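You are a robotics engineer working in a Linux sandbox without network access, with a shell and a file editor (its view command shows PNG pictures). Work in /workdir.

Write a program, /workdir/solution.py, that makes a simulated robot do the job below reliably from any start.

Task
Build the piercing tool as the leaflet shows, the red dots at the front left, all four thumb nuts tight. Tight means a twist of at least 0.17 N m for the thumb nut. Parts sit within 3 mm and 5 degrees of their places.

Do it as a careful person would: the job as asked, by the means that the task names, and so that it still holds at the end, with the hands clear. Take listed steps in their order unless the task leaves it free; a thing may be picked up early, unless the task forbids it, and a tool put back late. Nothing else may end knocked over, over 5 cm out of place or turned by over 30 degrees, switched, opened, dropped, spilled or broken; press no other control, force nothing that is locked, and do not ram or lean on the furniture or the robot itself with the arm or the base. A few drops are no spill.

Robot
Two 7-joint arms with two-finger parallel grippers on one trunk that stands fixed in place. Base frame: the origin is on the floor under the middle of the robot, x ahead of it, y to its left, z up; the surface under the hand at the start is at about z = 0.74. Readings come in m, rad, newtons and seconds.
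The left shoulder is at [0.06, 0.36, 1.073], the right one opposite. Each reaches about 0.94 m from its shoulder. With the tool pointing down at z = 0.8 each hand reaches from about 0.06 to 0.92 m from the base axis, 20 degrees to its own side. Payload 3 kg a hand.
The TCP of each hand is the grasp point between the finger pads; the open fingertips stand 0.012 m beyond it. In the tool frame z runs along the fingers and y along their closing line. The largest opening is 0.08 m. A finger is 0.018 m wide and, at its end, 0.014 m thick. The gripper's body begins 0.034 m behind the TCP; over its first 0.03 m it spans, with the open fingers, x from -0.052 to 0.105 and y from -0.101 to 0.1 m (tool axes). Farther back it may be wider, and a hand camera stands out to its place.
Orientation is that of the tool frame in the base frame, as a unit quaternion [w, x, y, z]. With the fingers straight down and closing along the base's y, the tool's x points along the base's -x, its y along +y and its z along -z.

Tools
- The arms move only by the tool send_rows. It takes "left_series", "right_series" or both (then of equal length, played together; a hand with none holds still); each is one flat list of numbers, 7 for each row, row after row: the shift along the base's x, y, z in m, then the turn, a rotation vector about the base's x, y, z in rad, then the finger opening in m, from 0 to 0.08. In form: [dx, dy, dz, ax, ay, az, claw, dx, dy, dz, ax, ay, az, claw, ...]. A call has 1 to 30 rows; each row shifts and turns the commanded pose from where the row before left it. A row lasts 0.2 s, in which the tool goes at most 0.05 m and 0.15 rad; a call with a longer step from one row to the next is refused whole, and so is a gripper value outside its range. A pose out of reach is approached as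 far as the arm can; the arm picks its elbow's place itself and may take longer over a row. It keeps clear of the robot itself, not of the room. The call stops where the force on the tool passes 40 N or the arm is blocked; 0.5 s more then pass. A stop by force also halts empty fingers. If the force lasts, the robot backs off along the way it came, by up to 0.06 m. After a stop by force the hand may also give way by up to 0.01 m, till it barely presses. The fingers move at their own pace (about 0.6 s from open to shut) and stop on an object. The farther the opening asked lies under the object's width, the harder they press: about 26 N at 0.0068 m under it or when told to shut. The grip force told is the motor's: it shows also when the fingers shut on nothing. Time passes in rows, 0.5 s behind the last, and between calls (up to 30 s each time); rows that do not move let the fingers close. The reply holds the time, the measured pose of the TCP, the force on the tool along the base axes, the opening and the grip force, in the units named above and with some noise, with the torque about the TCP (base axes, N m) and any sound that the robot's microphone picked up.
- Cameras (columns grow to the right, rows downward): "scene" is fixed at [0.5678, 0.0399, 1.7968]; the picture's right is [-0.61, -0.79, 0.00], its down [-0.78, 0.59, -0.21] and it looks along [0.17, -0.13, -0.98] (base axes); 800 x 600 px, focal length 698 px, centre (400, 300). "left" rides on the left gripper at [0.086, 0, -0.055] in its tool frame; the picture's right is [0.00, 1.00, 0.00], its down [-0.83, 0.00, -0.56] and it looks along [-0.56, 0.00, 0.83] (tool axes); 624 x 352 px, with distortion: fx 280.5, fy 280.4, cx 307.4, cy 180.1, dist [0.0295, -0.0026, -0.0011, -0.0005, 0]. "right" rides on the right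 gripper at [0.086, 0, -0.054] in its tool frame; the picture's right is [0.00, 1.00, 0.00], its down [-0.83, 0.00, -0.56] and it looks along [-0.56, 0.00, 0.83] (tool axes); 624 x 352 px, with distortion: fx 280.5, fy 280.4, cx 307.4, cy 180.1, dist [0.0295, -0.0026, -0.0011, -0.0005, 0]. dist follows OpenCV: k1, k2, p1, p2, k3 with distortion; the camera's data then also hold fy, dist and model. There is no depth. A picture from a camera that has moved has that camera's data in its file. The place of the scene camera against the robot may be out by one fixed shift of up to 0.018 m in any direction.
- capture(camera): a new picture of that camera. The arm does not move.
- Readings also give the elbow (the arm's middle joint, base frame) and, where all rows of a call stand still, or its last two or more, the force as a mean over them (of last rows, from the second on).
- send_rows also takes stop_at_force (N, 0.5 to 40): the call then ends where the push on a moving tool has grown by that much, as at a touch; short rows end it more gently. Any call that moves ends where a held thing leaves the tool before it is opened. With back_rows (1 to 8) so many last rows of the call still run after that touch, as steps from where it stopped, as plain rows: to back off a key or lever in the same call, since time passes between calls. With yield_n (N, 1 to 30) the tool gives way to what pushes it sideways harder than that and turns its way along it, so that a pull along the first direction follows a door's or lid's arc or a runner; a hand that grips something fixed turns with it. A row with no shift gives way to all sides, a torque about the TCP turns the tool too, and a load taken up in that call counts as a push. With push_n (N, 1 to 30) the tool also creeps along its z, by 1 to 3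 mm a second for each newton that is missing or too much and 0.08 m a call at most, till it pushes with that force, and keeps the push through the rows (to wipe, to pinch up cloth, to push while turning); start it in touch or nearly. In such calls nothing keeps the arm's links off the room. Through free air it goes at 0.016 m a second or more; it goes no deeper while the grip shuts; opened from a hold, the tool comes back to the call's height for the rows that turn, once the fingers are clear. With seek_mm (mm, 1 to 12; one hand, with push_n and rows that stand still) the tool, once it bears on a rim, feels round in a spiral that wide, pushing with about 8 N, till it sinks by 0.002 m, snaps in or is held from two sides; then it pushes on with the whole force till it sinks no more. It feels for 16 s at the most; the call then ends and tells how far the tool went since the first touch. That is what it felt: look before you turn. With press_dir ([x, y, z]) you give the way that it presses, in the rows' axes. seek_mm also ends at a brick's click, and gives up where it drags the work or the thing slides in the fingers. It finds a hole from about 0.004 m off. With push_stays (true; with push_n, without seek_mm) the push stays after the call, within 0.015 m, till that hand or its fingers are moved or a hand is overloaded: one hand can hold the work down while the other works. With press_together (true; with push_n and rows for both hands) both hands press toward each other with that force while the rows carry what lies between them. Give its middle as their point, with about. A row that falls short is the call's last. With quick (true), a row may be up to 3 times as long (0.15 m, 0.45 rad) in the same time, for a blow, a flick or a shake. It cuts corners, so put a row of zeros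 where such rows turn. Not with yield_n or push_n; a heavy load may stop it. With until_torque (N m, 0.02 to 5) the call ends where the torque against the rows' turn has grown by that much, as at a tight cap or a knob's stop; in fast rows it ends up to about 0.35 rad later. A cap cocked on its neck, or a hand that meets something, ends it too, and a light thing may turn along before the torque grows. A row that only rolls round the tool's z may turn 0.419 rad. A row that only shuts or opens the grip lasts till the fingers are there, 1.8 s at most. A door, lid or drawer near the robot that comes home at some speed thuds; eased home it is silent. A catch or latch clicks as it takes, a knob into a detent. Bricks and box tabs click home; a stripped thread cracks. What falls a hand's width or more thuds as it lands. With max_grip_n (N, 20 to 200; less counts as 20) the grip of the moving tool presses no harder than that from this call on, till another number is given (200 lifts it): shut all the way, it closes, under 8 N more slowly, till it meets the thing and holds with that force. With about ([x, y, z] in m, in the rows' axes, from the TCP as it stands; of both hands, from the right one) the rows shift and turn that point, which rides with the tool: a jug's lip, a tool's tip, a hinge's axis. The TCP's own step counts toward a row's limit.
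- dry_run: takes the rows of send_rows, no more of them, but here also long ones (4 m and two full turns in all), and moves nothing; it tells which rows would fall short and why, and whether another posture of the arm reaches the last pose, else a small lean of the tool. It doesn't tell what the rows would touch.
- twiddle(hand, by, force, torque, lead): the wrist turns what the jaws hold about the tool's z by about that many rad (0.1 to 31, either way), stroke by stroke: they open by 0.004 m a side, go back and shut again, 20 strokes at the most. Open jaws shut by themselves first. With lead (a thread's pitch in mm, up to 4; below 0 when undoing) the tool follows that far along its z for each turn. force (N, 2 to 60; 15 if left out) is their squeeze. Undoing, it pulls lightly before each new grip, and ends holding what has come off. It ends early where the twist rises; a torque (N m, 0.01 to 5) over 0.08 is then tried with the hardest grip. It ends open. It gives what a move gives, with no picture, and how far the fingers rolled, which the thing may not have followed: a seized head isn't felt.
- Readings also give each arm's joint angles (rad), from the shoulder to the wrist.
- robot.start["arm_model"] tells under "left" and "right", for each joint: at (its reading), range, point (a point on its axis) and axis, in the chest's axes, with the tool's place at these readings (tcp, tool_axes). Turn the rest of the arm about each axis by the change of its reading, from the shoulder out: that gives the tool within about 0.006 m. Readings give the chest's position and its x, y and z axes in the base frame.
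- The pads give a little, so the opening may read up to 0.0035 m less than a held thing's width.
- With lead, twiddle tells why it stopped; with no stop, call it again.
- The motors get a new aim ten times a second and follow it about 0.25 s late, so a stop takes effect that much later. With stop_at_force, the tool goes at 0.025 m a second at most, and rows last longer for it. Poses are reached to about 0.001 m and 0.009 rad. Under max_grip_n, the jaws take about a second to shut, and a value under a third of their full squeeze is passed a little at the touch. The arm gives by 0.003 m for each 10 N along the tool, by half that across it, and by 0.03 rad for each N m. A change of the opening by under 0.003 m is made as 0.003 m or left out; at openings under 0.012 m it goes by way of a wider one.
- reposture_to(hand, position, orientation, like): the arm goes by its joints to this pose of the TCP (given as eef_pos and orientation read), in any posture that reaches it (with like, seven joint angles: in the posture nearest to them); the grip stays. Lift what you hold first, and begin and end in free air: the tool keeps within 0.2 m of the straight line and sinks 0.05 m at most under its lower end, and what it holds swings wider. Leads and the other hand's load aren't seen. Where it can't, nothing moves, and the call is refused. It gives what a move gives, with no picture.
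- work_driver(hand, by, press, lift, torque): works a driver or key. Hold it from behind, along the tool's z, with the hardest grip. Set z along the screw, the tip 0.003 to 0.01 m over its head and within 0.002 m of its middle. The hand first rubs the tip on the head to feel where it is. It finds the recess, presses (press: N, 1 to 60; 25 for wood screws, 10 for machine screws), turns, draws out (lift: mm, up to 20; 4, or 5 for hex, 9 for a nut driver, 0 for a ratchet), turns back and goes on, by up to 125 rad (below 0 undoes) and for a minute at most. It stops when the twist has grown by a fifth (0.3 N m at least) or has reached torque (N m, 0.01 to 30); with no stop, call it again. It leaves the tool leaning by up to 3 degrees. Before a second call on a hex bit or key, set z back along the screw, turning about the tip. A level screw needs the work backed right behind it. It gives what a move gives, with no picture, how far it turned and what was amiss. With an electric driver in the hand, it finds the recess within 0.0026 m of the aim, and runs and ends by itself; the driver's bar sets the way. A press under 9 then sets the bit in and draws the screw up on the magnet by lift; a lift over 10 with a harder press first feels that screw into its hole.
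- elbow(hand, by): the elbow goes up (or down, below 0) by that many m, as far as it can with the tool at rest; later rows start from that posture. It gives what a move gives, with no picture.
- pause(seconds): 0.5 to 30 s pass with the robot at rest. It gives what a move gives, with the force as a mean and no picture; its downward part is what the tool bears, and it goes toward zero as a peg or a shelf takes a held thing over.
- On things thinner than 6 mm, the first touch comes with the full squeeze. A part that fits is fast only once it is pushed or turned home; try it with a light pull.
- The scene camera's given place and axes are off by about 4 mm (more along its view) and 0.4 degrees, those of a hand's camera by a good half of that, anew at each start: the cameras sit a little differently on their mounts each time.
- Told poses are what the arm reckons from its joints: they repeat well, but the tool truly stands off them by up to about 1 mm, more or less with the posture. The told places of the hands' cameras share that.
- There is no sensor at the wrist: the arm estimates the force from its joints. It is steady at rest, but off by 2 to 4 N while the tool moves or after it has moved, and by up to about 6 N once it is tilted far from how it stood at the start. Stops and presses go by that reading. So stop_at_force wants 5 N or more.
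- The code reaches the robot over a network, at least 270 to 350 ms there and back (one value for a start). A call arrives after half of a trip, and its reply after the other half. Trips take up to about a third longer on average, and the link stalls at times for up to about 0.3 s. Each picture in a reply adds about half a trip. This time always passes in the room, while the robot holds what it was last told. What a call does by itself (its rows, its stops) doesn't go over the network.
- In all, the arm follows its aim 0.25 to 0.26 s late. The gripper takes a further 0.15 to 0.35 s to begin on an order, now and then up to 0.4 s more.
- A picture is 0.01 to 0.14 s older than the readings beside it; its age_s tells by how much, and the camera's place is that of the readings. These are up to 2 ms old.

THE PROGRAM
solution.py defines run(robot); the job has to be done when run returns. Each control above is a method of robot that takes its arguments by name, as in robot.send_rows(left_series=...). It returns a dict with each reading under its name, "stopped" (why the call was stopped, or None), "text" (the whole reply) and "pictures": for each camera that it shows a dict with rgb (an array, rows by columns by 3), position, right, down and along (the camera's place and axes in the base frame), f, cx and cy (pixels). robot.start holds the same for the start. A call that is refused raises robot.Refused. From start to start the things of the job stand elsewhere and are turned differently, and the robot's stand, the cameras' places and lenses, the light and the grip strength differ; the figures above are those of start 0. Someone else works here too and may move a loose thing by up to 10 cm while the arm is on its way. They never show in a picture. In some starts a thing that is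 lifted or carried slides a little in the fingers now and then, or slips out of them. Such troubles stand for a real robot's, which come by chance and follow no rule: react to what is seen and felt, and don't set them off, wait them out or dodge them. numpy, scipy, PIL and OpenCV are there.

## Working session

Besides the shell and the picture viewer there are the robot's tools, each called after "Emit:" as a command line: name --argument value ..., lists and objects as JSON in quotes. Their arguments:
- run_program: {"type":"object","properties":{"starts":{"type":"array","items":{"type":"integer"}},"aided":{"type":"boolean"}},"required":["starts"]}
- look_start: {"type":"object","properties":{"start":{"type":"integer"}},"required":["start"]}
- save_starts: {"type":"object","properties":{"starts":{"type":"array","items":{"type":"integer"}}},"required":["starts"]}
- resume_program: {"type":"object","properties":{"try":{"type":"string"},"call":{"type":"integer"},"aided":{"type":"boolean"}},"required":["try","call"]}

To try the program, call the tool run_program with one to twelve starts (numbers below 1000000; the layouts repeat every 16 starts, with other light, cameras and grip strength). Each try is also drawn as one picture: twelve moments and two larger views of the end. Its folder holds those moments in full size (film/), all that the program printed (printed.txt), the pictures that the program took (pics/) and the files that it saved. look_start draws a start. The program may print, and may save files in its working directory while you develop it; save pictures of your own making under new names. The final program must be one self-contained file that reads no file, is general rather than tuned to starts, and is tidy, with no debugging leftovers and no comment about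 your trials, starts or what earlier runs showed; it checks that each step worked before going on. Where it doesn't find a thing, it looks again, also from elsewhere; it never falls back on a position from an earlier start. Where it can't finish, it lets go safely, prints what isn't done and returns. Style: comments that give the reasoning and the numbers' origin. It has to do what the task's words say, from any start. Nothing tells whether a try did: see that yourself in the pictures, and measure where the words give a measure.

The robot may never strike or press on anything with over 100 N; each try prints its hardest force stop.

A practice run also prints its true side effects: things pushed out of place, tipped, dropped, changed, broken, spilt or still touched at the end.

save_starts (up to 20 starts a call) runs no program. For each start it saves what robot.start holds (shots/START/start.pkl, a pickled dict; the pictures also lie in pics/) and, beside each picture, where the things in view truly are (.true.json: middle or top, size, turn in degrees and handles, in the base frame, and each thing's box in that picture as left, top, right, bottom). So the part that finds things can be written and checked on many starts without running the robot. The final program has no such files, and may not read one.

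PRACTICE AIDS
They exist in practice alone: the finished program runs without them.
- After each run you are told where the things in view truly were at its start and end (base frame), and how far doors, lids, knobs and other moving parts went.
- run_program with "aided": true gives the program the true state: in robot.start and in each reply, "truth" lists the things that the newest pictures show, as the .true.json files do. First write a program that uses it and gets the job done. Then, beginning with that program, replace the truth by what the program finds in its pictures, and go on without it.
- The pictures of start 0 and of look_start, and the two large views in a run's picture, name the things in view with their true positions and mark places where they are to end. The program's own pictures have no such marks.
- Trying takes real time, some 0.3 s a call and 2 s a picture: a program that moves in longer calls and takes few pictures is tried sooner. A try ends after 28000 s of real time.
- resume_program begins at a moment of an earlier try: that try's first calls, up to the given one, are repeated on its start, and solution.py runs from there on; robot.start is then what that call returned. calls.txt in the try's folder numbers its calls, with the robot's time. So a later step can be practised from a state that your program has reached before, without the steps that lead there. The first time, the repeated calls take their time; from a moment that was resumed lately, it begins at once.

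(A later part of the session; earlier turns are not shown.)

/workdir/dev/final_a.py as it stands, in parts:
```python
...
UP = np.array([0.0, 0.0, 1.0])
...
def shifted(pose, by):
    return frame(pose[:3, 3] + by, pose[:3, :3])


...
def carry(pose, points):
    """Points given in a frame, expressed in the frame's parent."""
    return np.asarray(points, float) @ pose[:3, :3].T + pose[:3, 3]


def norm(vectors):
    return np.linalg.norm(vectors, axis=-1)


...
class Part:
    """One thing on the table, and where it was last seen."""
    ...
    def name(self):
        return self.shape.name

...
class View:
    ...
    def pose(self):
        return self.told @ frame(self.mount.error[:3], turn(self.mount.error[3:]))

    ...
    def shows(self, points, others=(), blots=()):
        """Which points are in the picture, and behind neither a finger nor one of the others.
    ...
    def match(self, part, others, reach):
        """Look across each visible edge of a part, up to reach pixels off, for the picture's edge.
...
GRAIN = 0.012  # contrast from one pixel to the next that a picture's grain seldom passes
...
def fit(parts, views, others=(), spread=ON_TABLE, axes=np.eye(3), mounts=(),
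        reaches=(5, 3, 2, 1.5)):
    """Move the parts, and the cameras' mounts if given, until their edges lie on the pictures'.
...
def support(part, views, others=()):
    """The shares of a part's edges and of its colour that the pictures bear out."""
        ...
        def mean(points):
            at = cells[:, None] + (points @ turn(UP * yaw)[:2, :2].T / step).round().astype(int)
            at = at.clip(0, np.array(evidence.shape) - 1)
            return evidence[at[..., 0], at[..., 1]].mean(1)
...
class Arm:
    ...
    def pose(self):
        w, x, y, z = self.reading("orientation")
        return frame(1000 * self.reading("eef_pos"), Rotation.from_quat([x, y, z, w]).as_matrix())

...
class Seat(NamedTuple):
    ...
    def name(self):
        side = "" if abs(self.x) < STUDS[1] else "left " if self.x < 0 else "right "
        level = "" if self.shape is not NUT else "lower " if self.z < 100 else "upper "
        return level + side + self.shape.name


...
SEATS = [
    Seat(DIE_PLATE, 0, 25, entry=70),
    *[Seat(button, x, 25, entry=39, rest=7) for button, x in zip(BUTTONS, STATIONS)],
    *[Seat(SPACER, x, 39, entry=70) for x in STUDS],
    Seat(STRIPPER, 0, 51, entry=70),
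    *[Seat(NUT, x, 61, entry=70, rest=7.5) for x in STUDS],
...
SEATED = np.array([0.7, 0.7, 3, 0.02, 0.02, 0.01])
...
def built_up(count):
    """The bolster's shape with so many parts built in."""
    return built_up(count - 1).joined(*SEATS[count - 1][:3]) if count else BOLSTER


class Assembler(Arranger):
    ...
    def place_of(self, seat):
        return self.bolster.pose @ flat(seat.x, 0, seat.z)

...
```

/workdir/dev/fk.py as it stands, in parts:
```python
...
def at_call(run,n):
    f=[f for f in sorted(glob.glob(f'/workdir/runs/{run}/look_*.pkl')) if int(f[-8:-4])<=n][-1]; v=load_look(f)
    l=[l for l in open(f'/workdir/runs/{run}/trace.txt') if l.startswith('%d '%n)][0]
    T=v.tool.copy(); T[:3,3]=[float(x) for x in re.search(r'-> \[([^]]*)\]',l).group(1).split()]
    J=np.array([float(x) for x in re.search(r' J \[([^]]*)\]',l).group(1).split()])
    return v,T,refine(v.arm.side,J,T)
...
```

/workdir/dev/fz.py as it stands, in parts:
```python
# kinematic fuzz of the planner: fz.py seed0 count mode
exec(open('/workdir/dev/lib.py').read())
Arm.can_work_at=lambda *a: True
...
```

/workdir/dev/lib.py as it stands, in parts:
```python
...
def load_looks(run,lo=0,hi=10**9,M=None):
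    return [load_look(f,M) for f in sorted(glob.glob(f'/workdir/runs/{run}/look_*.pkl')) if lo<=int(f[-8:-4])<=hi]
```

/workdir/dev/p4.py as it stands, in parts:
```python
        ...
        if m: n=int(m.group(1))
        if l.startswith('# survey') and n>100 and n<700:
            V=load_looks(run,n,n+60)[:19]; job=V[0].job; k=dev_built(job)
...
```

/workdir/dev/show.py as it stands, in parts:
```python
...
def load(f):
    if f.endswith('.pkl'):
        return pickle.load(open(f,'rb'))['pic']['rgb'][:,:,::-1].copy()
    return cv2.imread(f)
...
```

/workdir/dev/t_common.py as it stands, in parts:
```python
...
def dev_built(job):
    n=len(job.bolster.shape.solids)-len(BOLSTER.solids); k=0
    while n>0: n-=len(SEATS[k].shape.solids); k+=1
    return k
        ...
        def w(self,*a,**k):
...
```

```bash
cd /workdir && cat src/20_shapes.py
```

```text
# ---------------------------------------------------------------- shapes

def block(length, width, bottom, top, x=0.0, y=0.0, corner=0.0):
    """A solid: middle, half sizes and corner radius of an outline drawn up along z."""
    return (x, y, (bottom + top) / 2, length / 2, width / 2, (top - bottom) / 2, corner)


def rod(diameter, bottom, top, x=0.0):
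    return block(diameter, diameter, bottom, top, x, corner=diameter / 2)


def outline(solid, z, spacing):
    """Points round a solid's outline at a height, with the outline's direction at each."""
    x, y, _, half_x, half_y, _, corner = solid
    points, tangents = [], []
    count = max(4, round(corner * np.pi / 2 / spacing)) if corner > 2 else 1
    for k, signs in enumerate([(1, 1), (-1, 1), (-1, -1), (1, -1)]):
        middle = np.array([x + signs[0] * (half_x - corner), y + signs[1] * (half_y - corner), z])
        for angle in (k + (np.arange(count) + 0.5) / count) * np.pi / 2:
            points.append(middle + corner * along(angle))
            tangents.append(along(angle + np.pi / 2))
        out, ahead = along((k + 1) * np.pi / 2), along((k + 2) * np.pi / 2)
        length = 2 * ((half_y if k % 2 else half_x) - corner)
        steps = round(length / spacing)
        for step in range(steps):
            points.append(middle + corner * out + ahead * length * (step + 0.5) / steps)
            tangents.append(ahead)
    return np.array(points), np.array(tangents)


def grown(solids, by):
    return np.array(solids) + by * np.array([0, 0, 0, 1, 1, 1, 1])


def hull_of(solid, grow=0.8):
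    """Points whose convex hull covers a solid."""
    solid = grown(solid, grow)
    return np.vstack([outline(solid, solid[2] + end * solid[5], 20)[0] for end in (-1, 1)])


def distance_to(solids, points):
    """Each point's distance from the nearest of the solids; below 0 it is inside."""
    solids = np.asarray(solids)[:, None]
    beyond = np.abs(points - solids[..., :3]) - solids[..., 3:6]
    corner = solids[..., 6]
    x, y, z = beyond[..., 0] + corner, beyond[..., 1] + corner, beyond[..., 2]
    aside = np.hypot(x.clip(0), y.clip(0)) + np.maximum(x, y).clip(max=0) - corner
    return (np.hypot(aside.clip(0), z.clip(0)) + np.maximum(aside, z).clip(max=0)).min(0)


def hidden_by(solids, points, eye, grow):
    """Which points have one of the solids, grown by so much, between them and the eye."""
    solids, points = np.asarray(solids).T[..., None], points.T.copy()[:, None]
    start, ray, half = points - solids[:3], eye[:, None, None] - points + 1e-9, solids[3:6] + grow
    near, far = (-np.sign(ray) * half - start) / ray, (np.sign(ray) * half - start) / ray
    enter, leave = near.max(0).clip(0), far.min(0).clip(max=1)
    # Within its bounding box a rod is hit only if the ray comes near enough to its axis.
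    closest = -(start[:2] * ray[:2]).sum(0) / (ray[:2] ** 2).sum(0)
    passing = np.hypot(*start[:2] + closest.clip(enter, leave) * ray[:2])
    is_rod = solids[6] == solids[3]
    return ((enter < leave) & (~is_rod | (passing < half[0]))).any(0)


class Shape:
    """What a kind of thing is like, in its own frame: origin under its middle, x along it."""

    def __init__(self, name, colour, solids, holes=(), dot=None, tilts=(), bevel=0.5):
        """The first solid is the body, and the holes are rods. Dot is a red dot's place; tilts
        are the angles from upright, in degrees, at which it can come to rest after a fall; its
        broken edges show as far as bevel from the faces' planes."""
        self.name, self.colour, self.dot, self.bevel = name, colour, dot, bevel
        self.tilts = np.array([0, *tilts]) * DEG
        self.solids, self.holes = np.array(solids), list(holes)
        self.round = self.solids[0, 6] == self.solids[0, 3]
        self.length, self.width = 2 * self.solids[0, 3:5]
        self.top = self.solids[0, 2] + self.solids[0, 5]
        self.height = (self.solids[:, 2] + self.solids[:, 5]).max()
        self.centre = UP * (self.height if self.round else self.top) / 2
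        self.radius = np.hypot(max(self.length, self.width) / 2 + 10, self.height)
        self.decks = {z + half_height for _, _, z, half_length, _, half_height, _ in solids
                      if half_length > 20}  # the heights at which other things can lie on it
        self.rims = {shaded: self.rim_edges(shaded) for shaded in (-1, 1)}
        self.hulls = [hull_of(solid) for solid in solids]
        skin = [outline(s, z, 3.0)[0] for s in solids
                for z in np.linspace(s[2] - s[5], s[2] + s[5], int(s[5] / 2) + 2)]
        skin += [self.face(s, 4.0) for s in solids]
        self.skin = np.vstack(skin)
        face = self.face(solids[0], self.width / 8)
        self.paint = face[distance_to([solids[0]], face - UP * self.solids[0, 5]) < -1]
        if self.holes:
            self.paint = self.paint[distance_to(self.holes, self.paint) > 0.8]
        self.core = self.solids[0, :3] + 0.65 * (self.hulls[0] - self.solids[0, :3])

    @staticmethod
    def face(solid, spacing):
        """A grid of points on a solid's top."""
        x, y = (np.arange(-(half // spacing), half // spacing + 1) * spacing for half in solid[3:5])
        grid = np.array([(a, b, solid[5]) for a in x for b in y]) + solid[:3]
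        return grid[distance_to([solid], grid) < 1e-6]

    def rim_edges(self, shaded):
        """A row of edges holds a point, the edge's direction there and how far it is trusted.
        Rims at the shaded end, which faces the table, count less; so do flanks, which mirror."""
        rims = [(*outline(s, s[2] + end * (s[5] - self.bevel), 2.5), 0.3 if end == shaded else 1)
                for s in self.solids for end in (-1, 1)]
        rims += [(*outline(s, s[2] + end * s[5], 2.0), 1) for s in self.holes for end in (-1, 1)]
        return np.vstack([np.column_stack([points, tangents, np.full(len(points), trust)])
                          for points, tangents, trust in rims])

    def laid(self, axes, base):
        """Its pose with given axes on a level base, with its middle over the origin."""
        return frame((*-axes[:2] @ self.centre, base - (self.skin @ axes[2]).min()), axes)

    def resting(self, tilt, base=TABLE):
        """A round thing tilts towards x, and a plate rolls over its long edge."""
        return self.laid(turn((0, tilt, 0) if self.round else (tilt, 0, 0)), base)

    def joined(self, other, x, z):
        """This shape with another one built in."""
        shift = np.array([x, 0, z, 0, 0, 0, 0])
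        return Shape(self.name, self.colour, [*self.solids, *other.solids + shift],
                     self.holes + [hole + shift for hole in other.holes])

    def edges(self, eye):
        """The edges that show from an eye, which is given in the shape's frame."""
        edges = [self.rims[-1 if self.round or eye[2] > 0 else 1]]
        for x, y, z, radius, _, half_height, corner in self.solids:
            towards = eye[:2] - (x, y)
            if corner == radius and norm(towards) > 2 * radius and half_height > 2:
                for side in (-1, 1):
                    angle = heading(towards) + side * np.arccos(radius / norm(towards))
                    foot = (x, y, z) + radius * along(angle)
                    edges += [[*foot + height * UP, *UP, 0.5]
                              for height in np.arange(1.5 - half_height, half_height - 1, 2.0)]
        edges = np.vstack(edges)
        return edges[~hidden_by(self.solids, edges[:, :3], eye, -0.1 - self.bevel)]


# The parts' sizes were measured in calibrated close-ups. +x is the tool's right end, and -y
# its front. Studs stand at +-52, pillars at +-98, the three stations at -26, -2 and 25.
STUDS, PILLARS, STATIONS = (-52, 52), (-98, 98), (-26, -2, 25)
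SIZES = ("small", "medium", "large")
ROLLS = (90, -90, 180)


def plate(name, colour, length, width, thickness, bores, solids=(), holes=(), tilts=ROLLS):
    holes = [rod(bore, 0, thickness, x) for x, bore in zip(STATIONS, bores)] + list(holes)
    return Shape(name, colour, [block(length, width, 0, thickness, corner=3), *solids], holes,
                 dot=(-38, 7.5 - width / 2, thickness), tilts=tilts)


BOLSTER = Shape("bolster", "blue", [
    block(236, 84, 0, 25, corner=8), rod(16, 25, 111, PILLARS[0]), rod(19, 25, 111, PILLARS[1]),
    *[rod(10, 25, 60, x) for x in STUDS], *[rod(7.5, 60, 69, x) for x in STUDS]])
DIE_PLATE = plate("die plate", "steel", 126, 44, 14, (13.7, 16.3, 19.3),
                  holes=[rod(10.4, 0, 14, x) for x in STUDS])
STRIPPER = plate("stripper plate", "brass", 126, 40, 10, (6, 8.5, 11),
                 holes=[rod(10.4, 0, 10, x) for x in STUDS])
HOLDER = plate("punch holder", "blue", 232, 44, 14, (8.5, 10.5, 12.5),
               solids=[*[rod(28, 14, 20, x) for x in PILLARS], *[rod(10, 14, 32, x) for x in STUDS],
                       *[rod(7.5, 32, 42, x) for x in STUDS]],
               holes=[rod(16.5, 0, 20, PILLARS[0]), rod(19.3, 0, 20, PILLARS[1])],
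               tilts=(90, -90, 124, -124))
BACKING = Shape("backing plate", "black",
                [block(126, 40, 11, 19, corner=3),
                 *[block(24, 40, 0, 11, x, corner=3) for x in (-51, 51)]],
                [rod(10.2, 0, 19, x) for x in STUDS], tilts=ROLLS)
BUTTONS = [Shape(f"{size} die button", "black", [rod(outer, 1.2, 22), rod(outer - 1.4, 0, 1.2)],
                 [rod(bore, 0, 22)], tilts=[90, 180], bevel=0)
           for size, outer, bore in zip(SIZES, (13, 15.6, 18.6), (5, 7.5, 10))]
PUNCHES = [Shape(f"{size} punch", "steel",
                 [rod(shank + 6, 44, 55), rod(shank, 19, 44), rod(tip, 0, 19)], tilts=[84])
           for size, shank, tip in zip(SIZES, (8, 10, 12), (4.5, 7, 9.5))]
SPACER = Shape("spacer", "steel", [rod(18.5, 0, 12)], [rod(10.6, 0, 12)], tilts=[90])
NUT = Shape("thumb nut", "brass", [rod(25, 5, 15), rod(16, 0, 5)], [rod(8, 0, 15)],
            tilts=[50, 90, 180])
SPRING = Shape("die spring", "brass", [rod(29.6, 0, 61)], [rod(20, 0, 61)], tilts=[90])
STAND = Shape("punch stand", "wood", [block(170, 50, 0, 36)])
STAND_FLOOR = TABLE + 6  # where the punches' tips rest in it

# All that lies round the bolster, in kinds that look alike; large things first, as they hide most.
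KINDS = [[HOLDER], [STAND], [STRIPPER], [DIE_PLATE], [BACKING], [SPRING] * 2, [NUT] * 4, BUTTONS,
         [SPACER] * 2, PUNCHES]


class Part:
    """One thing on the table, and where it was last seen."""

    def __init__(self, shape, pose=None):
        self.shape, self.pose = shape, pose

    @property
    def name(self):
        return self.shape.name

    @property
    def middle(self):
        return carry(self.pose, self.shape.centre)

    @property
    def skin(self):
        return carry(self.pose, self.shape.skin)

    @property
    def tilt(self):
        return np.arccos(self.pose[2, 2].clip(-1, 1))

    @property
    def tumbled(self):
        return self.tilt > (20 if self.shape.round else 2) * DEG

    @property
    def upturned(self):
        return self.tilt > 135 * DEG

    @property
    def on_end(self):
        return not self.shape.round and abs(self.pose[2, 0]) > 0.7

    @property
    def crown(self):
        """The middle of what is uppermost, where a finger can press on it."""
        if self.shape.round:
            return self.skin[self.skin[:, 2] > self.skin[:, 2].max() - 0.3].mean(0)
        up, body = self.pose[2, :3], self.shape.solids[0]
        return carry(self.pose, body[:3] + body[3:6] * np.sign(up) * (abs(up) == abs(up).max()))

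    @property
    def bed(self):
        """A level frame under its middle, with x along a lying plate, or else towards the top."""
        lengthwise = self.pose[:3, 2 if self.shape.round or self.on_end else 0]
        return flat(*self.middle[:2], self.skin[:, 2].min(), heading(lengthwise))

    def settle(self, tilt, base):
        """Take it to have come to rest on a level base, in the resting pose nearest to a tilt."""
        if self.shape.round:
            tilt = min(self.shape.tilts, key=lambda resting: abs(resting - tilt))
            self.pose = self.bed @ self.shape.resting(tilt, 0)
        else:
            self.pose = squared(self.pose, self.middle, UP)
        self.pose = shifted(self.pose, UP * (base - self.bed[2, 3]))

    def span(self, tool):
        """Its size along a tool's closing line, once the pads have squared it."""
        sizes = 2 * (self.shape.solids[0, 3:6])
        if self.shape.round:
            sizes[2] = self.shape.height
        return sizes[abs(tool[:3, 1] @ self.pose[:3, :3]).argmax()]

    def breadth(self, tool):
        """The room that it needs between the fingers, which is more for a plate that leans."""
        lean = 0 if self.shape.round else abs(self.pose[2, 1:3]).min()
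        return self.span(tool) + self.shape.width * lean

    def gap_to(self, points):
        return distance_to(self.shape.solids, carry(inverse(self.pose), points)).min()

    def overlaps(self, other):
        """The stand never does, since the punches stand in it."""
        return self.shape is not STAND and (
            self.gap_to(other.skin) < -2.5 or self.gap_to([other.middle]) < 1)


def finger_solids(opening):
    """The fingers in the tool frame: pads 18 by 14 mm, on links that splay towards the palm.

    For a pair of openings, the solids fill all that the fingers sweep in between.
    """
    inner, outer = np.min(opening) / 2, np.max(opening) / 2
    steps = [(18, 14, -6, 12, 0), (20, 18, -15, -6, 1), (21, 23, -34, -15, 3)]
    return [block(length, width + outer - inner, back, front,
                  y=side * (gap + (inner + outer + width) / 2))
            for length, width, back, front, gap in steps for side in (-1, 1)]


# The rest of the hand in the tool frame, as it shows in the other hand's camera: the palm with
# connector, camera and the camera's stalk, and the wrist with the handle on it.
PALM = [block(42, 208, -115, -34, corner=12), block(32, 36, -82, -45, x=-36),
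        block(35, 26, -82, -49, x=93.5), block(60, 26, -100, -68, x=50)]
WRIST = [rod(120, -260, -108), block(70, 100, -150, -108, y=50, corner=12)]
HAND_CORNERS = np.vstack([hull_of(solid, grow=0) for solid in PALM + WRIST])
# The forearm in its own frame, as it shows from above; it holds the wrist joint from one side.
FOREARM = [rod(100, -52, 127), block(90, 90, -52, 115, x=45), block(260, 110, -55, 85, x=220)]
FOREARM_CORNERS = hull_of(FOREARM[0], grow=0)
```

```bash
cd /workdir && cat > dev/seatstat.py <<'E'
exec(open('/workdir/dev/lib.py').read())
def counts(part,views,others):
    b=e=0
    for view in views:
        _,trust,_,off,con=view.match(part,others,2)
        b+=trust@((con>GRAIN)&(abs(off)<0.8)); e+=trust.sum()
    return np.array([b,e])
def score(job,k,views,height):
    seat=SEATS[k]; others=[Part(built_up(k),job.bolster.pose)]
    place=shifted(job.place_of(seat),UP*height); t=Part(seat.shape,place)
    fit([t],views,others,SEATED)
    e,p=support(t,views,others)
    d=counts(others[0],views,[])-counts(others[0],views,[t])
    return e,p,abs(t.pose-place)[:3,3].max(),d[0]/(d[1]+3),d[1],counts(t,views,others)[1]
out=[]
for run in sys.argv[2:]:
    vs=load_looks(run)
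    cs=[dev_built(v.job) for v in vs]
    for i,v in enumerate(vs):
        if v.arm.load or v.job.bolster.pose is None: continue
        c=cs[i]
        last=i+1<len(vs) and cs[i+1]==c+1
        true_c=c+1 if last else c
        if not last and i+3<len(vs) and cs[i+3]!=c and not any(w.arm.load for w in vs[i:i+3]): continue
        for k,filled in [(true_c-1,1),(true_c,0)]+([(4,0),(5,0)] if 1<=true_c<4 else [])+([(5,0)] if true_c==4 else [])+([(4,1)] if true_c==6 else []):
            if not 0<=k<len(SEATS): continue
            seat=SEATS[k]; top=carry(v.job.place_of(seat),UP*seat.shape.height)
            dist=norm(v.pose[:3,3]-top)
            if dist>330 or not v.shows(top[None])[0] and not last: continue
            if not v.shows(Part(seat.shape,v.job.place_of(seat)).skin).mean()>0.3: continue
            h=seat.rest if (last and filled) else 0
            for hh in ([h] if filled else np.unique([0,seat.rest/2,seat.rest])):
                out.append((run,v.n,k,filled,int(last and filled and k==c),dist,*score(v.job,k,[v],hh)))
    pickle.dump(out,open(sys.argv[1],'wb'))
E
export OMP_NUM_THREADS=1 OPENBLAS_NUM_THREADS=1
(timeout 550 python3 dev/seatstat.py /tmp/ss1.pkl $(ls runs | grep ^070) &  timeout 550 python3 dev/seatstat.py /tmp/ss2.pkl $(ls runs | grep -E '^06[89]') ; wait)
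cat > dev/seatrep.py <<'E'
exec(open('/workdir/dev/lib.py').read())
out=sum((pickle.load(open(f,'rb')) for f in glob.glob('/tmp/ss*.pkl')),[])
groups={}
for o in out: groups.setdefault((SEATS[o[2]].shape.name.replace('small ','').replace('medium ','').replace('large ',''),o[3],o[4]),[]).append(o[5:])
for k in sorted(groups):
    a=np.array(groups[k]); e,p,s,h=a[:,1],a[:,2],a[:,3],a[:,4]
    ok=(e>0.3)&(e+p/2>0.6)&(s<3)
    q=lambda x:np.percentile(x,[0,5,50,95,100])
    print(k,len(a),'pass',ok.sum(),'pass2',(ok&(e>h)).sum(),'e',q(e),'p',q(p),'h',q(h),'e-h',q(e-h))
E
python3 dev/seatrep.py
```

```text
('backing plate', 0, 0) 19 pass 0 pass2 0 e [0.05 0.05 0.19 0.45 0.45] p [0.   0.01 0.03 0.1  0.13] h [0.32 0.35 0.61 0.78 0.8 ] e-h [-0.7  -0.7  -0.37  0.01  0.01]
('backing plate', 1, 1) 11 pass 11 pass2 11 e [0.7  0.73 0.82 0.85 0.85] p [0.49 0.52 0.6  0.69 0.7 ] h [0.1  0.11 0.17 0.27 0.28] e-h [0.54 0.55 0.65 0.72 0.73]
('die button', 0, 0) 141 pass 7 pass2 7 e [0.   0.08 0.2  0.62 0.7 ] p [0.   0.   0.14 0.56 0.75] h [0.09 0.15 0.47 0.85 0.91] e-h [-0.78 -0.6  -0.21  0.08  0.22]
('die button', 1, 0) 14 pass 14 pass2 14 e [0.56 0.57 0.71 0.81 0.84] p [0.82 0.87 0.89 0.92 0.92] h [0.   0.05 0.33 0.52 0.52] e-h [0.06 0.11 0.43 0.59 0.62]
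('die button', 1, 1) 33 pass 33 pass2 33 e [0.3  0.35 0.78 0.82 0.86] p [0.62 0.62 0.83 0.92 0.92] h [0.06 0.09 0.19 0.36 0.4 ] e-h [0.01 0.1  0.58 0.69 0.71]
('die plate', 0, 0) 99 pass 0 pass2 0 e [0.   0.02 0.05 0.14 0.24] p [0. 0. 0. 0. 0.] h [0.   0.04 0.38 0.79 0.86] e-h [-0.82 -0.74 -0.34  0.04  0.13]
('die plate', 1, 1) 11 pass 11 pass2 11 e [0.72 0.74 0.77 0.8  0.81] p [0.56 0.63 0.97 0.97 0.98] h [0.19 0.21 0.34 0.49 0.51] e-h [0.21 0.25 0.42 0.56 0.58]
('die spring', 0, 0) 11 pass 0 pass2 0 e [0.   0.02 0.16 0.23 0.26] p [0.   0.   0.   0.32 0.33] h [0.08 0.11 0.56 0.74 0.76] e-h [-0.64 -0.63 -0.38  0.02  0.04]
('die spring', 1, 1) 22 pass 22 pass2 22 e [0.79 0.82 0.87 0.92 0.93] p [0.38 0.43 0.58 0.75 0.79] h [0.14 0.16 0.21 0.34 0.36] e-h [0.54 0.55 0.65 0.74 0.77]
('punch', 0, 0) 37 pass 0 pass2 0 e [0.09 0.1  0.2  0.31 0.37] p [0. 0. 0. 0. 0.] h [0.14 0.2  0.47 0.74 0.82] e-h [-0.72 -0.59 -0.28  0.04  0.12]
('punch', 1, 0) 12 pass 12 pass2 12 e [0.75 0.77 0.85 0.9  0.91] p [0.92 0.93 0.95 0.95 0.95] h [0.   0.   0.16 0.27 0.35] e-h [0.54 0.54 0.69 0.87 0.91]
('punch', 1, 1) 33 pass 33 pass2 33 e [0.78 0.83 0.87 0.9  0.91] p [0.69 0.75 0.95 0.95 0.95] h [0.   0.   0.11 0.19 0.3 ] e-h [0.59 0.68 0.77 0.89 0.89]
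('punch holder', 1, 1) 11 pass 11 pass2 11 e [0.66 0.67 0.7  0.71 0.72] p [0.79 0.81 0.85 0.86 0.86] h [0.04 0.05 0.09 0.2  0.2 ] e-h [0.49 0.5  0.61 0.64 0.64]
('spacer', 0, 0) 104 pass 12 pass2 4 e [0.   0.   0.13 0.44 0.63] p [0.   0.03 0.61 0.85 0.85] h [0.   0.17 0.44 0.75 0.82] e-h [-0.74 -0.6  -0.29  0.05  0.38]
('spacer', 1, 0) 14 pass 14 pass2 14 e [0.44 0.49 0.65 0.85 0.85] p [0.57 0.63 0.85 0.87 0.88] h [0.   0.03 0.18 0.41 0.48] e-h [0.17 0.18 0.47 0.68 0.8 ]
('spacer', 1, 1) 22 pass 22 pass2 22 e [0.52 0.53 0.65 0.73 0.78] p [0.75 0.77 0.85 0.85 0.85] h [0.07 0.08 0.14 0.31 0.32] e-h [0.29 0.34 0.48 0.62 0.65]
('stripper plate', 0, 0) 16 pass 2 pass2 2 e [0.1  0.1  0.14 0.7  0.74] p [0.   0.   0.   0.03 0.06] h [0.47 0.48 0.56 0.7  0.73] e-h [-0.52 -0.5  -0.37  0.05  0.09]
('stripper plate', 1, 0) 2 pass 2 pass2 2 e [0.68 0.69 0.7  0.72 0.73] p [0.74 0.75 0.83 0.9  0.91] h [0.04 0.04 0.06 0.09 0.09] e-h [0.59 0.6  0.64 0.69 0.69]
('stripper plate', 1, 1) 11 pass 11 pass2 11 e [0.73 0.73 0.78 0.82 0.82] p [0.64 0.65 0.75 0.83 0.86] h [0.06 0.08 0.11 0.14 0.15] e-h [0.61 0.62 0.68 0.71 0.71]
('thumb nut', 0, 0) 213 pass 2 pass2 2 e [0.02 0.04 0.13 0.29 0.7 ] p [0.   0.   0.11 0.43 0.95] h [0.06 0.19 0.34 0.59 0.72] e-h [-0.58 -0.4  -0.22  0.03  0.57]
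('thumb nut', 1, 0) 48 pass 47 pass2 47 e [0.27 0.49 0.67 0.78 0.9 ] p [0.53 0.87 0.95 0.95 0.95] h [0.06 0.07 0.12 0.21 0.3 ] e-h [-0.03  0.33  0.55  0.69  0.73]
('thumb nut', 1, 1) 43 pass 43 pass2 43 e [0.37 0.43 0.53 0.7  0.73] p [0.82 0.87 0.92 0.95 0.95] h [0.03 0.1  0.16 0.27 0.3 ] e-h [0.21 0.23 0.37 0.55 0.57]bash:  9959 Killed                     timeout 550 python3 dev/seatstat.py /tmp/ss2.pkl $(ls runs | grep -E '^06[89]')
```

```bash
cd /workdir && export OMP_NUM_THREADS=1 OPENBLAS_NUM_THREADS=1; free -g | head -2; sed -i 's/^    pickle.dump(out,open(sys.argv\[1\],.wb.))/&; del vs/' dev/seatstat.py; sed -i 's/^    vs=load_looks(run)/    vs=load_looks(run,hi=1300)/' dev/seatstat.py; timeout 560 python3 dev/seatstat.py /tmp/ss2.pkl $(ls runs | grep -E '^06[0-9]') ; python3 dev/seatrep.py | cut -c1-200; python3 - <<'E'
import pickle,glob,numpy as np
out=sum((pickle.load(open(f,'rb')) for f in glob.glob('/tmp/ss*.pkl')),[])
n=0
for o in out:
    d,e,p,s,h,nh,ne=o[5:]
    if not o[3] and e>0.3 and e+p/2>0.6 and s<3 and e>h+0.0:
        n+=1
        if n<60: print(o[:3],np.round(o[5:],2).tolist())
E
```

```text
               total        used        free      shared  buff/cache   available
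Mem:               3           0           2           0           0           3
('backing plate', 0, 0) 93 pass 10 pass2 7 e [0.05 0.07 0.17 0.67 0.82] p [0.   0.   0.02 0.18 0.62] h [0.2  0.31 0.58 0.8  0.85] e-h [-0.7  -0.66 -0.34  0.11  0.59]
('backing plate', 1, 0) 4 pass 4 pass2 4 e [0.8  0.8  0.82 0.84 0.84] p [0.84 0.86 0.97 0.98 0.98] h [0.03 0.04 0.08 0.11 0.11] e-h [0.7  0.71 0.74 0.79 0.8 ]
('backing plate', 1, 1) 28 pass 28 pass2 28 e [0.47 0.71 0.82 0.86 0.88] p [0.46 0.48 0.64 0.73 0.75] h [0.05 0.08 0.16 0.25 0.28] e-h [0.3  0.55 0.65 0.76 0.77]
('die button', 0, 0) 531 pass 10 pass2 9 e [0.   0.08 0.2  0.57 0.75] p [0.   0.   0.12 0.57 0.75] h [0.   0.1  0.5  0.91 0.93] e-h [-0.79 -0.66 -0.29  0.1   0.22]
('die button', 1, 0) 73 pass 71 pass2 71 e [0.   0.48 0.71 0.84 0.87] p [0.   0.49 0.89 0.92 0.92] h [0.   0.04 0.3  0.55 0.6 ] e-h [-0.38  0.06  0.39  0.67  0.74]
('die button', 1, 1) 117 pass 115 pass2 114 e [0.28 0.34 0.75 0.81 0.86] p [0.23 0.44 0.78 0.92 0.92] h [0.03 0.06 0.19 0.37 0.43] e-h [-0.09  0.13  0.54  0.71  0.75]
('die plate', 0, 0) 665 pass 0 pass2 0 e [0.   0.01 0.04 0.15 0.29] p [0.   0.   0.   0.   0.03] h [0.   0.04 0.58 0.82 0.89] e-h [-0.86 -0.78 -0.52  0.02  0.17]
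('die plate', 1, 0) 6 pass 6 pass2 6 e [0.81 0.82 0.95 0.98 0.99] p [0.22 0.31 0.95 0.97 0.97] h [0.04 0.05 0.19 0.31 0.33] e-h [0.56 0.58 0.71 0.9  0.92]
('die plate', 1, 1) 39 pass 39 pass2 39 e [0.71 0.72 0.77 0.81 0.81] p [0.56 0.7  0.96 0.98 0.98] h [0.15 0.23 0.35 0.51 0.52] e-h [0.21 0.27 0.42 0.56 0.61]
('die spring', 0, 0) 98 pass 0 pass2 0 e [0.   0.   0.09 0.2  0.26] p [0.   0.   0.   0.25 0.38] h [0.03 0.11 0.67 0.82 0.87] e-h [-0.82 -0.74 -0.58 -0.01  0.12]
('die spring', 1, 0) 170 pass 166 pass2 166 e [0.53 0.74 0.85 0.92 0.95] p [0.13 0.33 0.86 0.88 0.88] h [0.11 0.16 0.27 0.4  0.54] e-h [0.26 0.41 0.58 0.71 0.76]
('die spring', 1, 1) 73 pass 73 pass2 73 e [0.72 0.78 0.86 0.92 0.93] p [0.29 0.38 0.57 0.74 0.86] h [0.11 0.14 0.2  0.31 0.36] e-h [0.47 0.55 0.65 0.73 0.77]
('punch', 0, 0) 145 pass 0 pass2 0 e [0.   0.07 0.18 0.31 0.41] p [0. 0. 0. 0. 0.] h [0.11 0.21 0.52 0.8  0.86] e-h [-0.79 -0.68 -0.32  0.03  0.12]
('punch', 1, 0) 97 pass 95 pass2 95 e [0.06 0.75 0.85 0.9  0.91] p [0.   0.92 0.95 0.95 0.95] h [0.   0.   0.11 0.25 0.35] e-h [0.06 0.56 0.73 0.88 0.91]
('punch', 1, 1) 97 pass 97 pass2 97 e [0.77 0.82 0.87 0.9  0.91] p [0.64 0.76 0.95 0.95 0.95] h [0.   0.   0.09 0.22 0.3 ] e-h [0.59 0.63 0.79 0.88 0.9 ]
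('punch holder', 0, 0) 95 pass 3 pass2 3 e [0.06 0.08 0.14 0.38 0.72] p [0.   0.   0.06 0.28 0.92] h [0.03 0.27 0.54 0.75 0.79] e-h [-0.65 -0.62 -0.38 -0.05  0.68]
('punch holder', 1, 0) 10 pass 10 pass2 10 e [0.54 0.62 0.8  0.85 0.86] p [0.8  0.81 0.85 0.88 0.88] h [0.07 0.08 0.17 0.25 0.25] e-h [0.32 0.39 0.63 0.74 0.76]
('punch holder', 1, 1) 34 pass 34 pass2 34 e [0.66 0.66 0.7  0.74 0.75] p [0.79 0.81 0.85 0.86 0.88] h [0.04 0.05 0.12 0.21 0.23] e-h [0.44 0.47 0.58 0.66 0.7 ]
('spacer', 0, 0) 460 pass 68 pass2 19 e [0.   0.   0.14 0.42 0.63] p [0.   0.   0.67 0.85 0.89] h [0.   0.14 0.45 0.77 0.88] e-h [-0.8  -0.65 -0.29  0.06  0.38]
('spacer', 1, 0) 223 pass 217 pass2 213 e [0.06 0.5  0.69 0.86 0.9 ] p [0.   0.57 0.85 0.85 0.88] h [0.   0.07 0.27 0.52 0.71] e-h [-0.22  0.09  0.43  0.66  0.8 ]
('spacer', 1, 1) 78 pass 78 pass2 78 e [0.4  0.49 0.63 0.72 0.78] p [0.   0.67 0.83 0.85 0.85] h [0.04 0.07 0.13 0.31 0.35] e-h [0.11 0.29 0.48 0.61 0.65]
('stripper plate', 0, 0) 124 pass 20 pass2 17 e [0.08 0.11 0.34 0.67 0.76] p [0.   0.   0.   0.02 0.74] h [0.07 0.38 0.59 0.74 0.86] e-h [-0.69 -0.51 -0.27  0.15  0.69]
('stripper plate', 1, 0) 8 pass 8 pass2 8 e [0.66 0.67 0.74 0.97 0.97] p [0.74 0.76 0.93 0.97 0.97] h [0.04 0.04 0.1  0.2  0.23] e-h [0.52 0.52 0.67 0.85 0.86]
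('stripper plate', 1, 1) 37 pass 37 pass2 37 e [0.7  0.73 0.76 0.82 0.85] p [0.6  0.64 0.77 0.86 0.88] h [0.06 0.08 0.11 0.14 0.15] e-h [0.56 0.61 0.66 0.72 0.73]
('thumb nut', 0, 0) 633 pass 21 pass2 21 e [0.   0.05 0.13 0.35 0.76] p [0.   0.   0.08 0.8  0.95] h [0.03 0.15 0.34 0.61 0.79] e-h [-0.65 -0.48 -0.21  0.15  0.65]
('thumb nut', 1, 0) 129 pass 107 pass2 104 e [0.08 0.21 0.57 0.85 0.94] p [0.37 0.68 0.92 0.95 0.95] h [0.02 0.07 0.14 0.33 0.45] e-h [-0.08 -0.01  0.44  0.67  0.75]
('thumb nut', 1, 1) 120 pass 120 pass2 120 e [0.34 0.43 0.54 0.73 0.77] p [0.82 0.87 0.91 0.95 0.95] h [0.03 0.08 0.16 0.26 0.33] e-h [0.13 0.24 0.38 0.58 0.64]
('060_start122', 680, 5) [268.59, 0.48, 0.54, 1.78, 0.35, 17.0, 24.0]
('060_start122', 682, 5) [252.57, 0.31, 0.85, 0.86, 0.22, 22.0, 27.2]
('060_start127', 744, 15) [128.11, 0.62, 0.0, 0.6, 0.53, 280.2, 113.0]
('061_start127', 174, 15) [114.79, 0.76, 0.6, 0.33, 0.2, 419.0, 179.4]
('062_start122', 155, 11) [102.77, 0.69, 0.86, 1.14, 0.04, 515.3, 255.4]
('063_start77', 262, 11) [91.91, 0.72, 0.92, 0.61, 0.07, 364.9, 206.3]
('064_start132', 564, 5) [246.24, 0.56, 0.67, 0.56, 0.42, 23.0, 24.0]
('064_start132', 1064, 17) [121.13, 0.47, 0.79, 0.94, 0.23, 51.3, 57.4]
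('064_start132', 1064, 17) [121.13, 0.54, 0.95, 0.63, 0.14, 45.4, 58.3]
('064_start133', 433, 4) [206.78, 0.53, 0.75, 1.31, 0.35, 36.0, 13.6]
('064_start133', 666, 6) [215.63, 0.64, 0.0, 1.92, 0.59, 455.0, 214.0]
('064_start133', 697, 6) [211.01, 0.65, 0.0, 0.94, 0.5, 350.2, 155.6]
('064_start135', 938, 17) [116.05, 0.35, 0.84, 0.75, 0.2, 51.3, 57.4]
('064_start135', 938, 17) [116.05, 0.53, 0.92, 0.58, 0.08, 44.8, 58.6]
('064_start136', 417, 4) [271.39, 0.4, 0.69, 0.2, 0.15, 17.0, 23.0]
('064_start136', 423, 3) [198.6, 0.67, 0.0, 1.07, 0.49, 32.0, 45.0]
('064_start136', 423, 3) [198.6, 0.67, 0.0, 1.8, 0.49, 32.0, 46.0]
('064_start136', 682, 4) [245.23, 0.48, 0.85, 1.09, 0.26, 18.0, 23.0]
('064_start136', 836, 6) [189.69, 0.66, 0.0, 2.55, 0.57, 413.5, 191.1]
('064_start136', 901, 6) [223.25, 0.66, 0.0, 0.56, 0.65, 443.4, 208.4]
('064_start136', 930, 6) [210.13, 0.64, 0.0, 2.75, 0.63, 229.2, 102.0]
('064_start137', 1076, 15) [168.96, 0.63, 0.0, 2.54, 0.49, 223.5, 159.4]
('065_start133', 11, 6) [215.36, 0.65, 0.0, 2.37, 0.55, 453.0, 215.0]
('065_start133', 253, 6) [122.36, 0.76, 0.74, 0.28, 0.07, 433.9, 209.4]
('066_start136', 144, 11) [103.43, 0.71, 0.86, 0.81, 0.03, 513.3, 247.8]
('067_start137', 13, 15) [168.11, 0.66, 0.01, 2.34, 0.23, 236.5, 159.4]
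('067_start137', 328, 15) [119.21, 0.82, 0.62, 0.41, 0.23, 417.4, 179.4]
('068_start138', 431, 5) [205.54, 0.45, 0.77, 1.94, 0.44, 22.0, 28.2]
('068_start138', 459, 5) [250.01, 0.63, 0.69, 1.06, 0.28, 22.0, 23.0]
('068_start138', 462, 3) [199.61, 0.62, 0.0, 2.08, 0.6, 32.0, 44.0]
('068_start138', 462, 3) [199.61, 0.63, 0.0, 1.03, 0.6, 32.0, 46.0]
('068_start138', 462, 3) [199.61, 0.62, 0.0, 1.15, 0.6, 32.0, 47.0]
('068_start138', 616, 6) [216.1, 0.69, 0.0, 1.39, 0.66, 433.1, 191.4]
('068_start138', 645, 6) [209.85, 0.74, 0.0, 2.53, 0.65, 226.2, 104.0]
('068_start138', 1106, 17) [116.95, 0.37, 0.82, 0.91, 0.2, 51.3, 57.4]
('068_start138', 1106, 17) [116.95, 0.53, 0.87, 0.53, 0.09, 45.4, 58.6]
('068_start139', 621, 4) [244.38, 0.4, 0.64, 0.31, 0.37, 36.5, 13.1]
('068_start141', 1201, 6) [217.96, 0.67, 0.0, 1.91, 0.67, 458.2, 221.8]
('068_start141', 1230, 6) [206.51, 0.67, 0.0, 1.53, 0.56, 362.6, 161.9]
('068_start143', 753, 6) [219.31, 0.69, 0.0, 1.72, 0.55, 456.3, 222.4]
('068_start144', 496, 6) [184.67, 0.67, 0.0, 2.24, 0.32, 369.0, 185.5]
('068_start144', 611, 6) [216.85, 0.64, 0.0, 0.58, 0.43, 444.6, 234.4]
('068_start144', 641, 6) [211.39, 0.63, 0.0, 2.11, 0.62, 258.2, 114.0]
('068_start146', 622, 4) [189.32, 0.32, 0.67, 1.2, 0.24, 22.5, 36.9]
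('068_start146', 831, 6) [214.63, 0.64, 0.0, 2.25, 0.62, 459.4, 218.0]
('068_start146', 860, 6) [202.07, 0.63, 0.0, 2.05, 0.61, 367.7, 168.5]
('068_start146', 1223, 15) [157.6, 0.68, 0.0, 2.93, 0.6, 274.6, 173.6]
('068_start146', 1253, 15) [144.57, 0.69, 0.03, 2.18, 0.68, 286.3, 122.3]
('069_start140', 861, 17) [119.69, 0.42, 0.82, 1.87, 0.08, 51.3, 57.4]
('069_start140', 861, 17) [119.69, 0.73, 0.95, 2.72, 0.09, 50.3, 57.4]
('069_start140', 861, 17) [119.69, 0.74, 0.95, 0.89, 0.09, 50.3, 57.4]
('069_start141', 357, 4) [252.97, 0.31, 0.85, 1.54, 0.25, 17.0, 26.0]
('069_start141', 772, 17) [126.17, 0.44, 0.79, 1.01, 0.27, 51.3, 57.4]
('069_start141', 772, 17) [126.17, 0.57, 0.89, 0.62, 0.18, 45.4, 58.6]
('069_start142', 1193, 17) [112.82, 0.34, 0.82, 0.99, 0.24, 52.3, 57.4]
('069_start142', 1193, 17) [112.82, 0.47, 0.92, 0.47, 0.15, 43.8, 58.3]
('069_start145', 514, 4) [266.6, 0.39, 0.77, 0.09, 0.24, 18.0, 24.0]
('069_start145', 708, 4) [259.7, 0.48, 0.85, 2.05, 0.48, 21.0, 22.0]
('069_start145', 708, 5) [268.36, 0.56, 0.77, 1.59, 0.48, 21.0, 23.0]
```

```bash
cd /workdir && python3 - <<'E'
exec(open('/workdir/dev/lib.py').read())
out=sum((pickle.load(open(f,'rb')) for f in glob.glob('/tmp/ss*.pkl')),[])
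g={}
for o in out:
    d,e,p,s,h,nh,ne=o[5:]
    if d<200 and e>0.3 and e+p/2>0.6 and s<3 and (o[4] or not o[3]) and not (o[2]==17 and not o[3]):
        g.setdefault((SEATS[o[2]].shape.name.split()[-1 if o[2] in (1,2,3,12,13,14) else 0]+str(o[2] if o[2] in(0,11) else ''),o[3]),[]).append((round(e-h+p/2,2),round(e,2),round(p,2),round(h,2),round(d)))
for k in sorted(g):
    a=sorted(g[k],reverse=not k[1])[:5]; print(k,len(g[k]),[tuple(float(x) for x in r) for r in a])
E
grep -n "def close_views" -A22 src/*.py
```

```text
('backing', 0) 10 [(0.9, 0.82, 0.62, 0.23, 119.0), (0.86, 0.76, 0.6, 0.2, 115.0), (0.44, 0.66, 0.01, 0.23, 168.0), (0.15, 0.63, 0.0, 0.49, 169.0), (0.09, 0.62, 0.0, 0.53, 128.0)]
('backing', 1) 28 [(0.62, 0.47, 0.64, 0.17, 121.0), (0.86, 0.83, 0.59, 0.26, 117.0), (0.87, 0.76, 0.56, 0.17, 114.0), (0.87, 0.76, 0.59, 0.19, 113.0), (0.87, 0.82, 0.66, 0.28, 121.0)]
('button', 0) 7 [(0.19, 0.67, 0.0, 0.49, 199.0), (0.18, 0.67, 0.0, 0.49, 199.0), (0.03, 0.7, 0.0, 0.67, 198.0), (0.03, 0.63, 0.0, 0.6, 200.0), (0.02, 0.68, 0.0, 0.67, 198.0)]
('button', 1) 115 [(0.27, 0.31, 0.72, 0.4, 116.0), (0.42, 0.36, 0.77, 0.32, 118.0), (0.43, 0.3, 0.83, 0.29, 119.0), (0.5, 0.3, 0.78, 0.19, 123.0), (0.5, 0.34, 0.78, 0.23, 123.0)]
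('die', 1) 73 [(0.75, 0.85, 0.35, 0.27, 113.0), (0.77, 0.88, 0.41, 0.31, 113.0), (0.79, 0.88, 0.5, 0.34, 114.0), (0.81, 0.87, 0.5, 0.31, 122.0), (0.82, 0.82, 0.47, 0.24, 116.0)]
('die0', 1) 39 [(0.49, 0.72, 0.56, 0.51, 124.0), (0.64, 0.76, 0.7, 0.47, 125.0), (0.71, 0.75, 0.96, 0.52, 123.0), (0.74, 0.72, 0.74, 0.35, 122.0), (0.76, 0.78, 0.71, 0.37, 124.0)]
('punch', 1) 97 [(0.97, 0.89, 0.77, 0.3, 124.0), (1.02, 0.86, 0.85, 0.26, 126.0), (1.02, 0.89, 0.69, 0.22, 122.0), (1.04, 0.82, 0.87, 0.21, 129.0), (1.06, 0.88, 0.9, 0.26, 126.0)]
('punch11', 0) 3 [(1.11, 0.72, 0.92, 0.07, 92.0), (1.1, 0.71, 0.86, 0.03, 103.0), (1.08, 0.69, 0.86, 0.04, 103.0)]
('punch11', 1) 34 [(0.86, 0.67, 0.84, 0.23, 103.0), (0.87, 0.66, 0.85, 0.21, 101.0), (0.91, 0.68, 0.85, 0.19, 100.0), (0.92, 0.71, 0.83, 0.2, 105.0), (0.93, 0.71, 0.81, 0.19, 100.0)]
('spacer', 0) 9 [(0.44, 0.32, 0.85, 0.31, 195.0), (0.42, 0.32, 0.67, 0.24, 189.0), (0.4, 0.32, 0.85, 0.35, 139.0), (0.3, 0.33, 0.69, 0.37, 192.0), (0.14, 0.34, 0.75, 0.58, 143.0)]
('spacer', 1) 78 [(0.4, 0.71, 0.0, 0.32, 118.0), (0.53, 0.4, 0.83, 0.3, 123.0), (0.6, 0.52, 0.85, 0.34, 125.0), (0.62, 0.54, 0.85, 0.35, 119.0), (0.67, 0.57, 0.6, 0.2, 115.0)]
('stripper', 0) 3 [(1.06, 0.76, 0.74, 0.07, 122.0), (0.34, 0.67, 0.0, 0.32, 185.0), (0.09, 0.66, 0.0, 0.57, 190.0)]
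('stripper', 1) 37 [(0.93, 0.74, 0.6, 0.11, 123.0), (0.94, 0.7, 0.77, 0.14, 120.0), (0.94, 0.74, 0.66, 0.13, 120.0), (0.98, 0.75, 0.66, 0.11, 121.0), (0.98, 0.75, 0.7, 0.12, 116.0)]
('thumb', 1) 120 [(0.58, 0.44, 0.89, 0.31, 117.0), (0.64, 0.34, 0.89, 0.14, 120.0), (0.64, 0.4, 0.87, 0.19, 127.0), (0.65, 0.46, 0.89, 0.26, 119.0), (0.67, 0.47, 0.92, 0.26, 122.0)]
src/60_handling.py:124:    def close_views(self, arm, point, tool, height, spins=(90, -90, 180)):
src/60_handling.py-125-        """Views of a point: first from over a tool pose, then from as many sides as can be."""
src/60_handling.py-126-        yaw = arm.posture(tool)[1]
src/60_handling.py-127-        sides = [grip_axes_over(point, yaw + spin * DEG, 0) for spin in spins]
src/60_handling.py-128-        for pose in (self.over(arm, pose, height) for pose in [tool, *sides]):
src/60_handling.py-129-            if arm.spare_reach(pose) > 3:
src/60_handling.py-130-                self.travel(arm, pose, opening=80)
src/60_handling.py-131-                yield arm.look()
src/60_handling.py-132-
src/60_handling.py-133-    def inspect(self, arm, part, tool, height, roughly):
src/60_handling.py-134-        """Correct a part's place from over a pose, or from other sides if it is hidden there."""
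src/60_handling.py-135-        views = []
src/60_handling.py-136-        for view in self.close_views(arm, part.middle, tool, height):
src/60_handling.py-137-            views.append(view)
src/60_handling.py-138-            if self.relocate(part, views, roughly):
src/60_handling.py-139-                return
src/60_handling.py-140-        raise Setback(f"the {part.name} does not show where it should be")
src/60_handling.py-141-
src/60_handling.py-142-    def grasp(self, arm, part, tool):
src/60_handling.py-143-        """Look at a part from close by, and shut the fingers on it."""
src/60_handling.py-144-        before, span, height = part.pose, part.span(tool), 50 if part.tumbled else 30
src/60_handling.py-145-        self.inspect(arm, part, tool, height, roughly=part.tumbled)
src/60_handling.py-146-        if part.shape.round and np.sin(part.tilt) < 0.1:
```

```bash
cd /workdir && export OMP_NUM_THREADS=1 OPENBLAS_NUM_THREADS=1; cat > dev/seatov.py <<'E'
src=open('/workdir/dev/seatstat.py').read()
exec(src[:src.index('out=[]')])
out=[]
for run in sys.argv[2:]:
    tr=open(f'/workdir/runs/{run}/trace.txt').read().split('\n')
    n=0; spans=[]; cur=None
    for l in tr:
        if l[:1].isdigit(): n=int(l.split()[0])
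        if l.startswith('# survey'): cur=n
        elif cur is not None and l.startswith('# ') and not l.startswith('#  '): spans.append((cur,n)); cur=None
    for lo,hi in spans:
        vs=load_looks(run,lo+1,hi)[-19:]
        if len(vs)<12: continue
        job=vs[-1].job; c=dev_built(job)
        if job.bolster.pose is None or c==0: continue
        for k,filled in {(c-1,1),(c,0),*([(4,0)] if c<4 else []),*([(5,0)] if c<5 else []),*([(4,1)] if c==6 else [])}:
            if k<len(SEATS):
                for hh in ([0] if filled else np.unique([0,SEATS[k].rest])): out.append((run,lo,k,filled,0,0,*score(job,k,vs,hh)))
    pickle.dump(out,open(sys.argv[1],'wb'))
E
(timeout 500 python3 dev/seatov.py /tmp/so1.pkl $(ls runs | grep -E '^0(70|69|68)') & timeout 500 python3 dev/seatov.py /tmp/so2.pkl $(ls runs | grep -E '^0(6[0-7]|5[5-9])'); wait) 2>&1 | tail -5
sed 's#/tmp/ss#/tmp/so#' dev/seatrep.py > /tmp/r.py; python3 /tmp/r.py | cut -c1-120
```

```text
('backing plate', 0, 0) 22 pass 0 pass2 0 e [0.16 0.19 0.23 0.26 0.26] p [0.01 0.01 0.04 0.06 0.07] h [0.41 0.42 0.6  0.
('backing plate', 1, 0) 2 pass 2 pass2 2 e [0.7  0.7  0.72 0.75 0.75] p [0.9  0.91 0.93 0.95 0.95] h [0.09 0.09 0.12 0.1
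('die button', 0, 0) 30 pass 0 pass2 0 e [0.   0.15 0.24 0.31 0.35] p [0.   0.01 0.07 0.16 0.23] h [0.63 0.65 0.86 0.98 
('die button', 1, 0) 16 pass 16 pass2 16 e [0.61 0.65 0.77 0.81 0.83] p [0.84 0.87 0.97 0.98 0.99] h [0.32 0.33 0.42 0.5
('die plate', 1, 0) 1 pass 1 pass2 1 e [0.93 0.93 0.93 0.93 0.93] p [0.98 0.98 0.98 0.98 0.98] h [0.24 0.24 0.24 0.24 0.
('die spring', 0, 0) 12 pass 0 pass2 0 e [0.11 0.11 0.12 0.17 0.18] p [0.   0.01 0.05 0.07 0.08] h [0.39 0.43 0.72 0.8  
('die spring', 1, 0) 46 pass 46 pass2 46 e [0.7  0.74 0.81 0.87 0.88] p [0.74 0.76 0.86 0.94 0.97] h [0.23 0.25 0.3  0.3
('punch', 0, 0) 14 pass 0 pass2 0 e [0.09 0.12 0.18 0.21 0.21] p [0. 0. 0. 0. 0.] h [0.3  0.32 0.66 0.85 0.91] e-h [-0.7
('punch', 1, 0) 32 pass 32 pass2 32 e [0.74 0.76 0.85 0.92 0.94] p [0.96 0.97 0.98 0.99 0.99] h [0.04 0.06 0.16 0.22 0.2
('punch holder', 0, 0) 36 pass 0 pass2 0 e [0.11 0.11 0.13 0.17 0.2 ] p [0.07 0.07 0.09 0.12 0.22] h [0.28 0.39 0.55 0.6
('punch holder', 1, 0) 4 pass 4 pass2 4 e [0.65 0.66 0.71 0.77 0.77] p [0.82 0.83 0.84 0.85 0.85] h [0.11 0.12 0.17 0.18
('spacer', 0, 0) 40 pass 1 pass2 0 e [0.17 0.19 0.25 0.32 0.35] p [0.67 0.69 0.78 0.88 0.92] h [0.32 0.51 0.65 0.75 0.82
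('spacer', 1, 0) 38 pass 38 pass2 38 e [0.57 0.59 0.68 0.78 0.8 ] p [0.77 0.8  0.96 0.98 0.98] h [0.17 0.2  0.29 0.37 0.
('stripper plate', 0, 0) 16 pass 0 pass2 0 e [0.22 0.27 0.34 0.36 0.37] p [0. 0. 0. 0. 0.] h [0.54 0.56 0.62 0.69 0.71] 
('stripper plate', 1, 0) 1 pass 1 pass2 1 e [0.84 0.84 0.84 0.84 0.84] p [0.98 0.98 0.98 0.98 0.98] h [0.14 0.14 0.14 0.
('thumb nut', 0, 0) 52 pass 0 pass2 0 e [0.06 0.1  0.15 0.31 0.38] p [0.   0.   0.   0.53 0.56] h [0.07 0.14 0.33 0.64 0
('thumb nut', 1, 0) 25 pass 15 pass2 14 e [0.16 0.19 0.33 0.79 0.81] p [0.55 0.67 0.91 0.97 0.98] h [0.1  0.11 0.18 0.31
```

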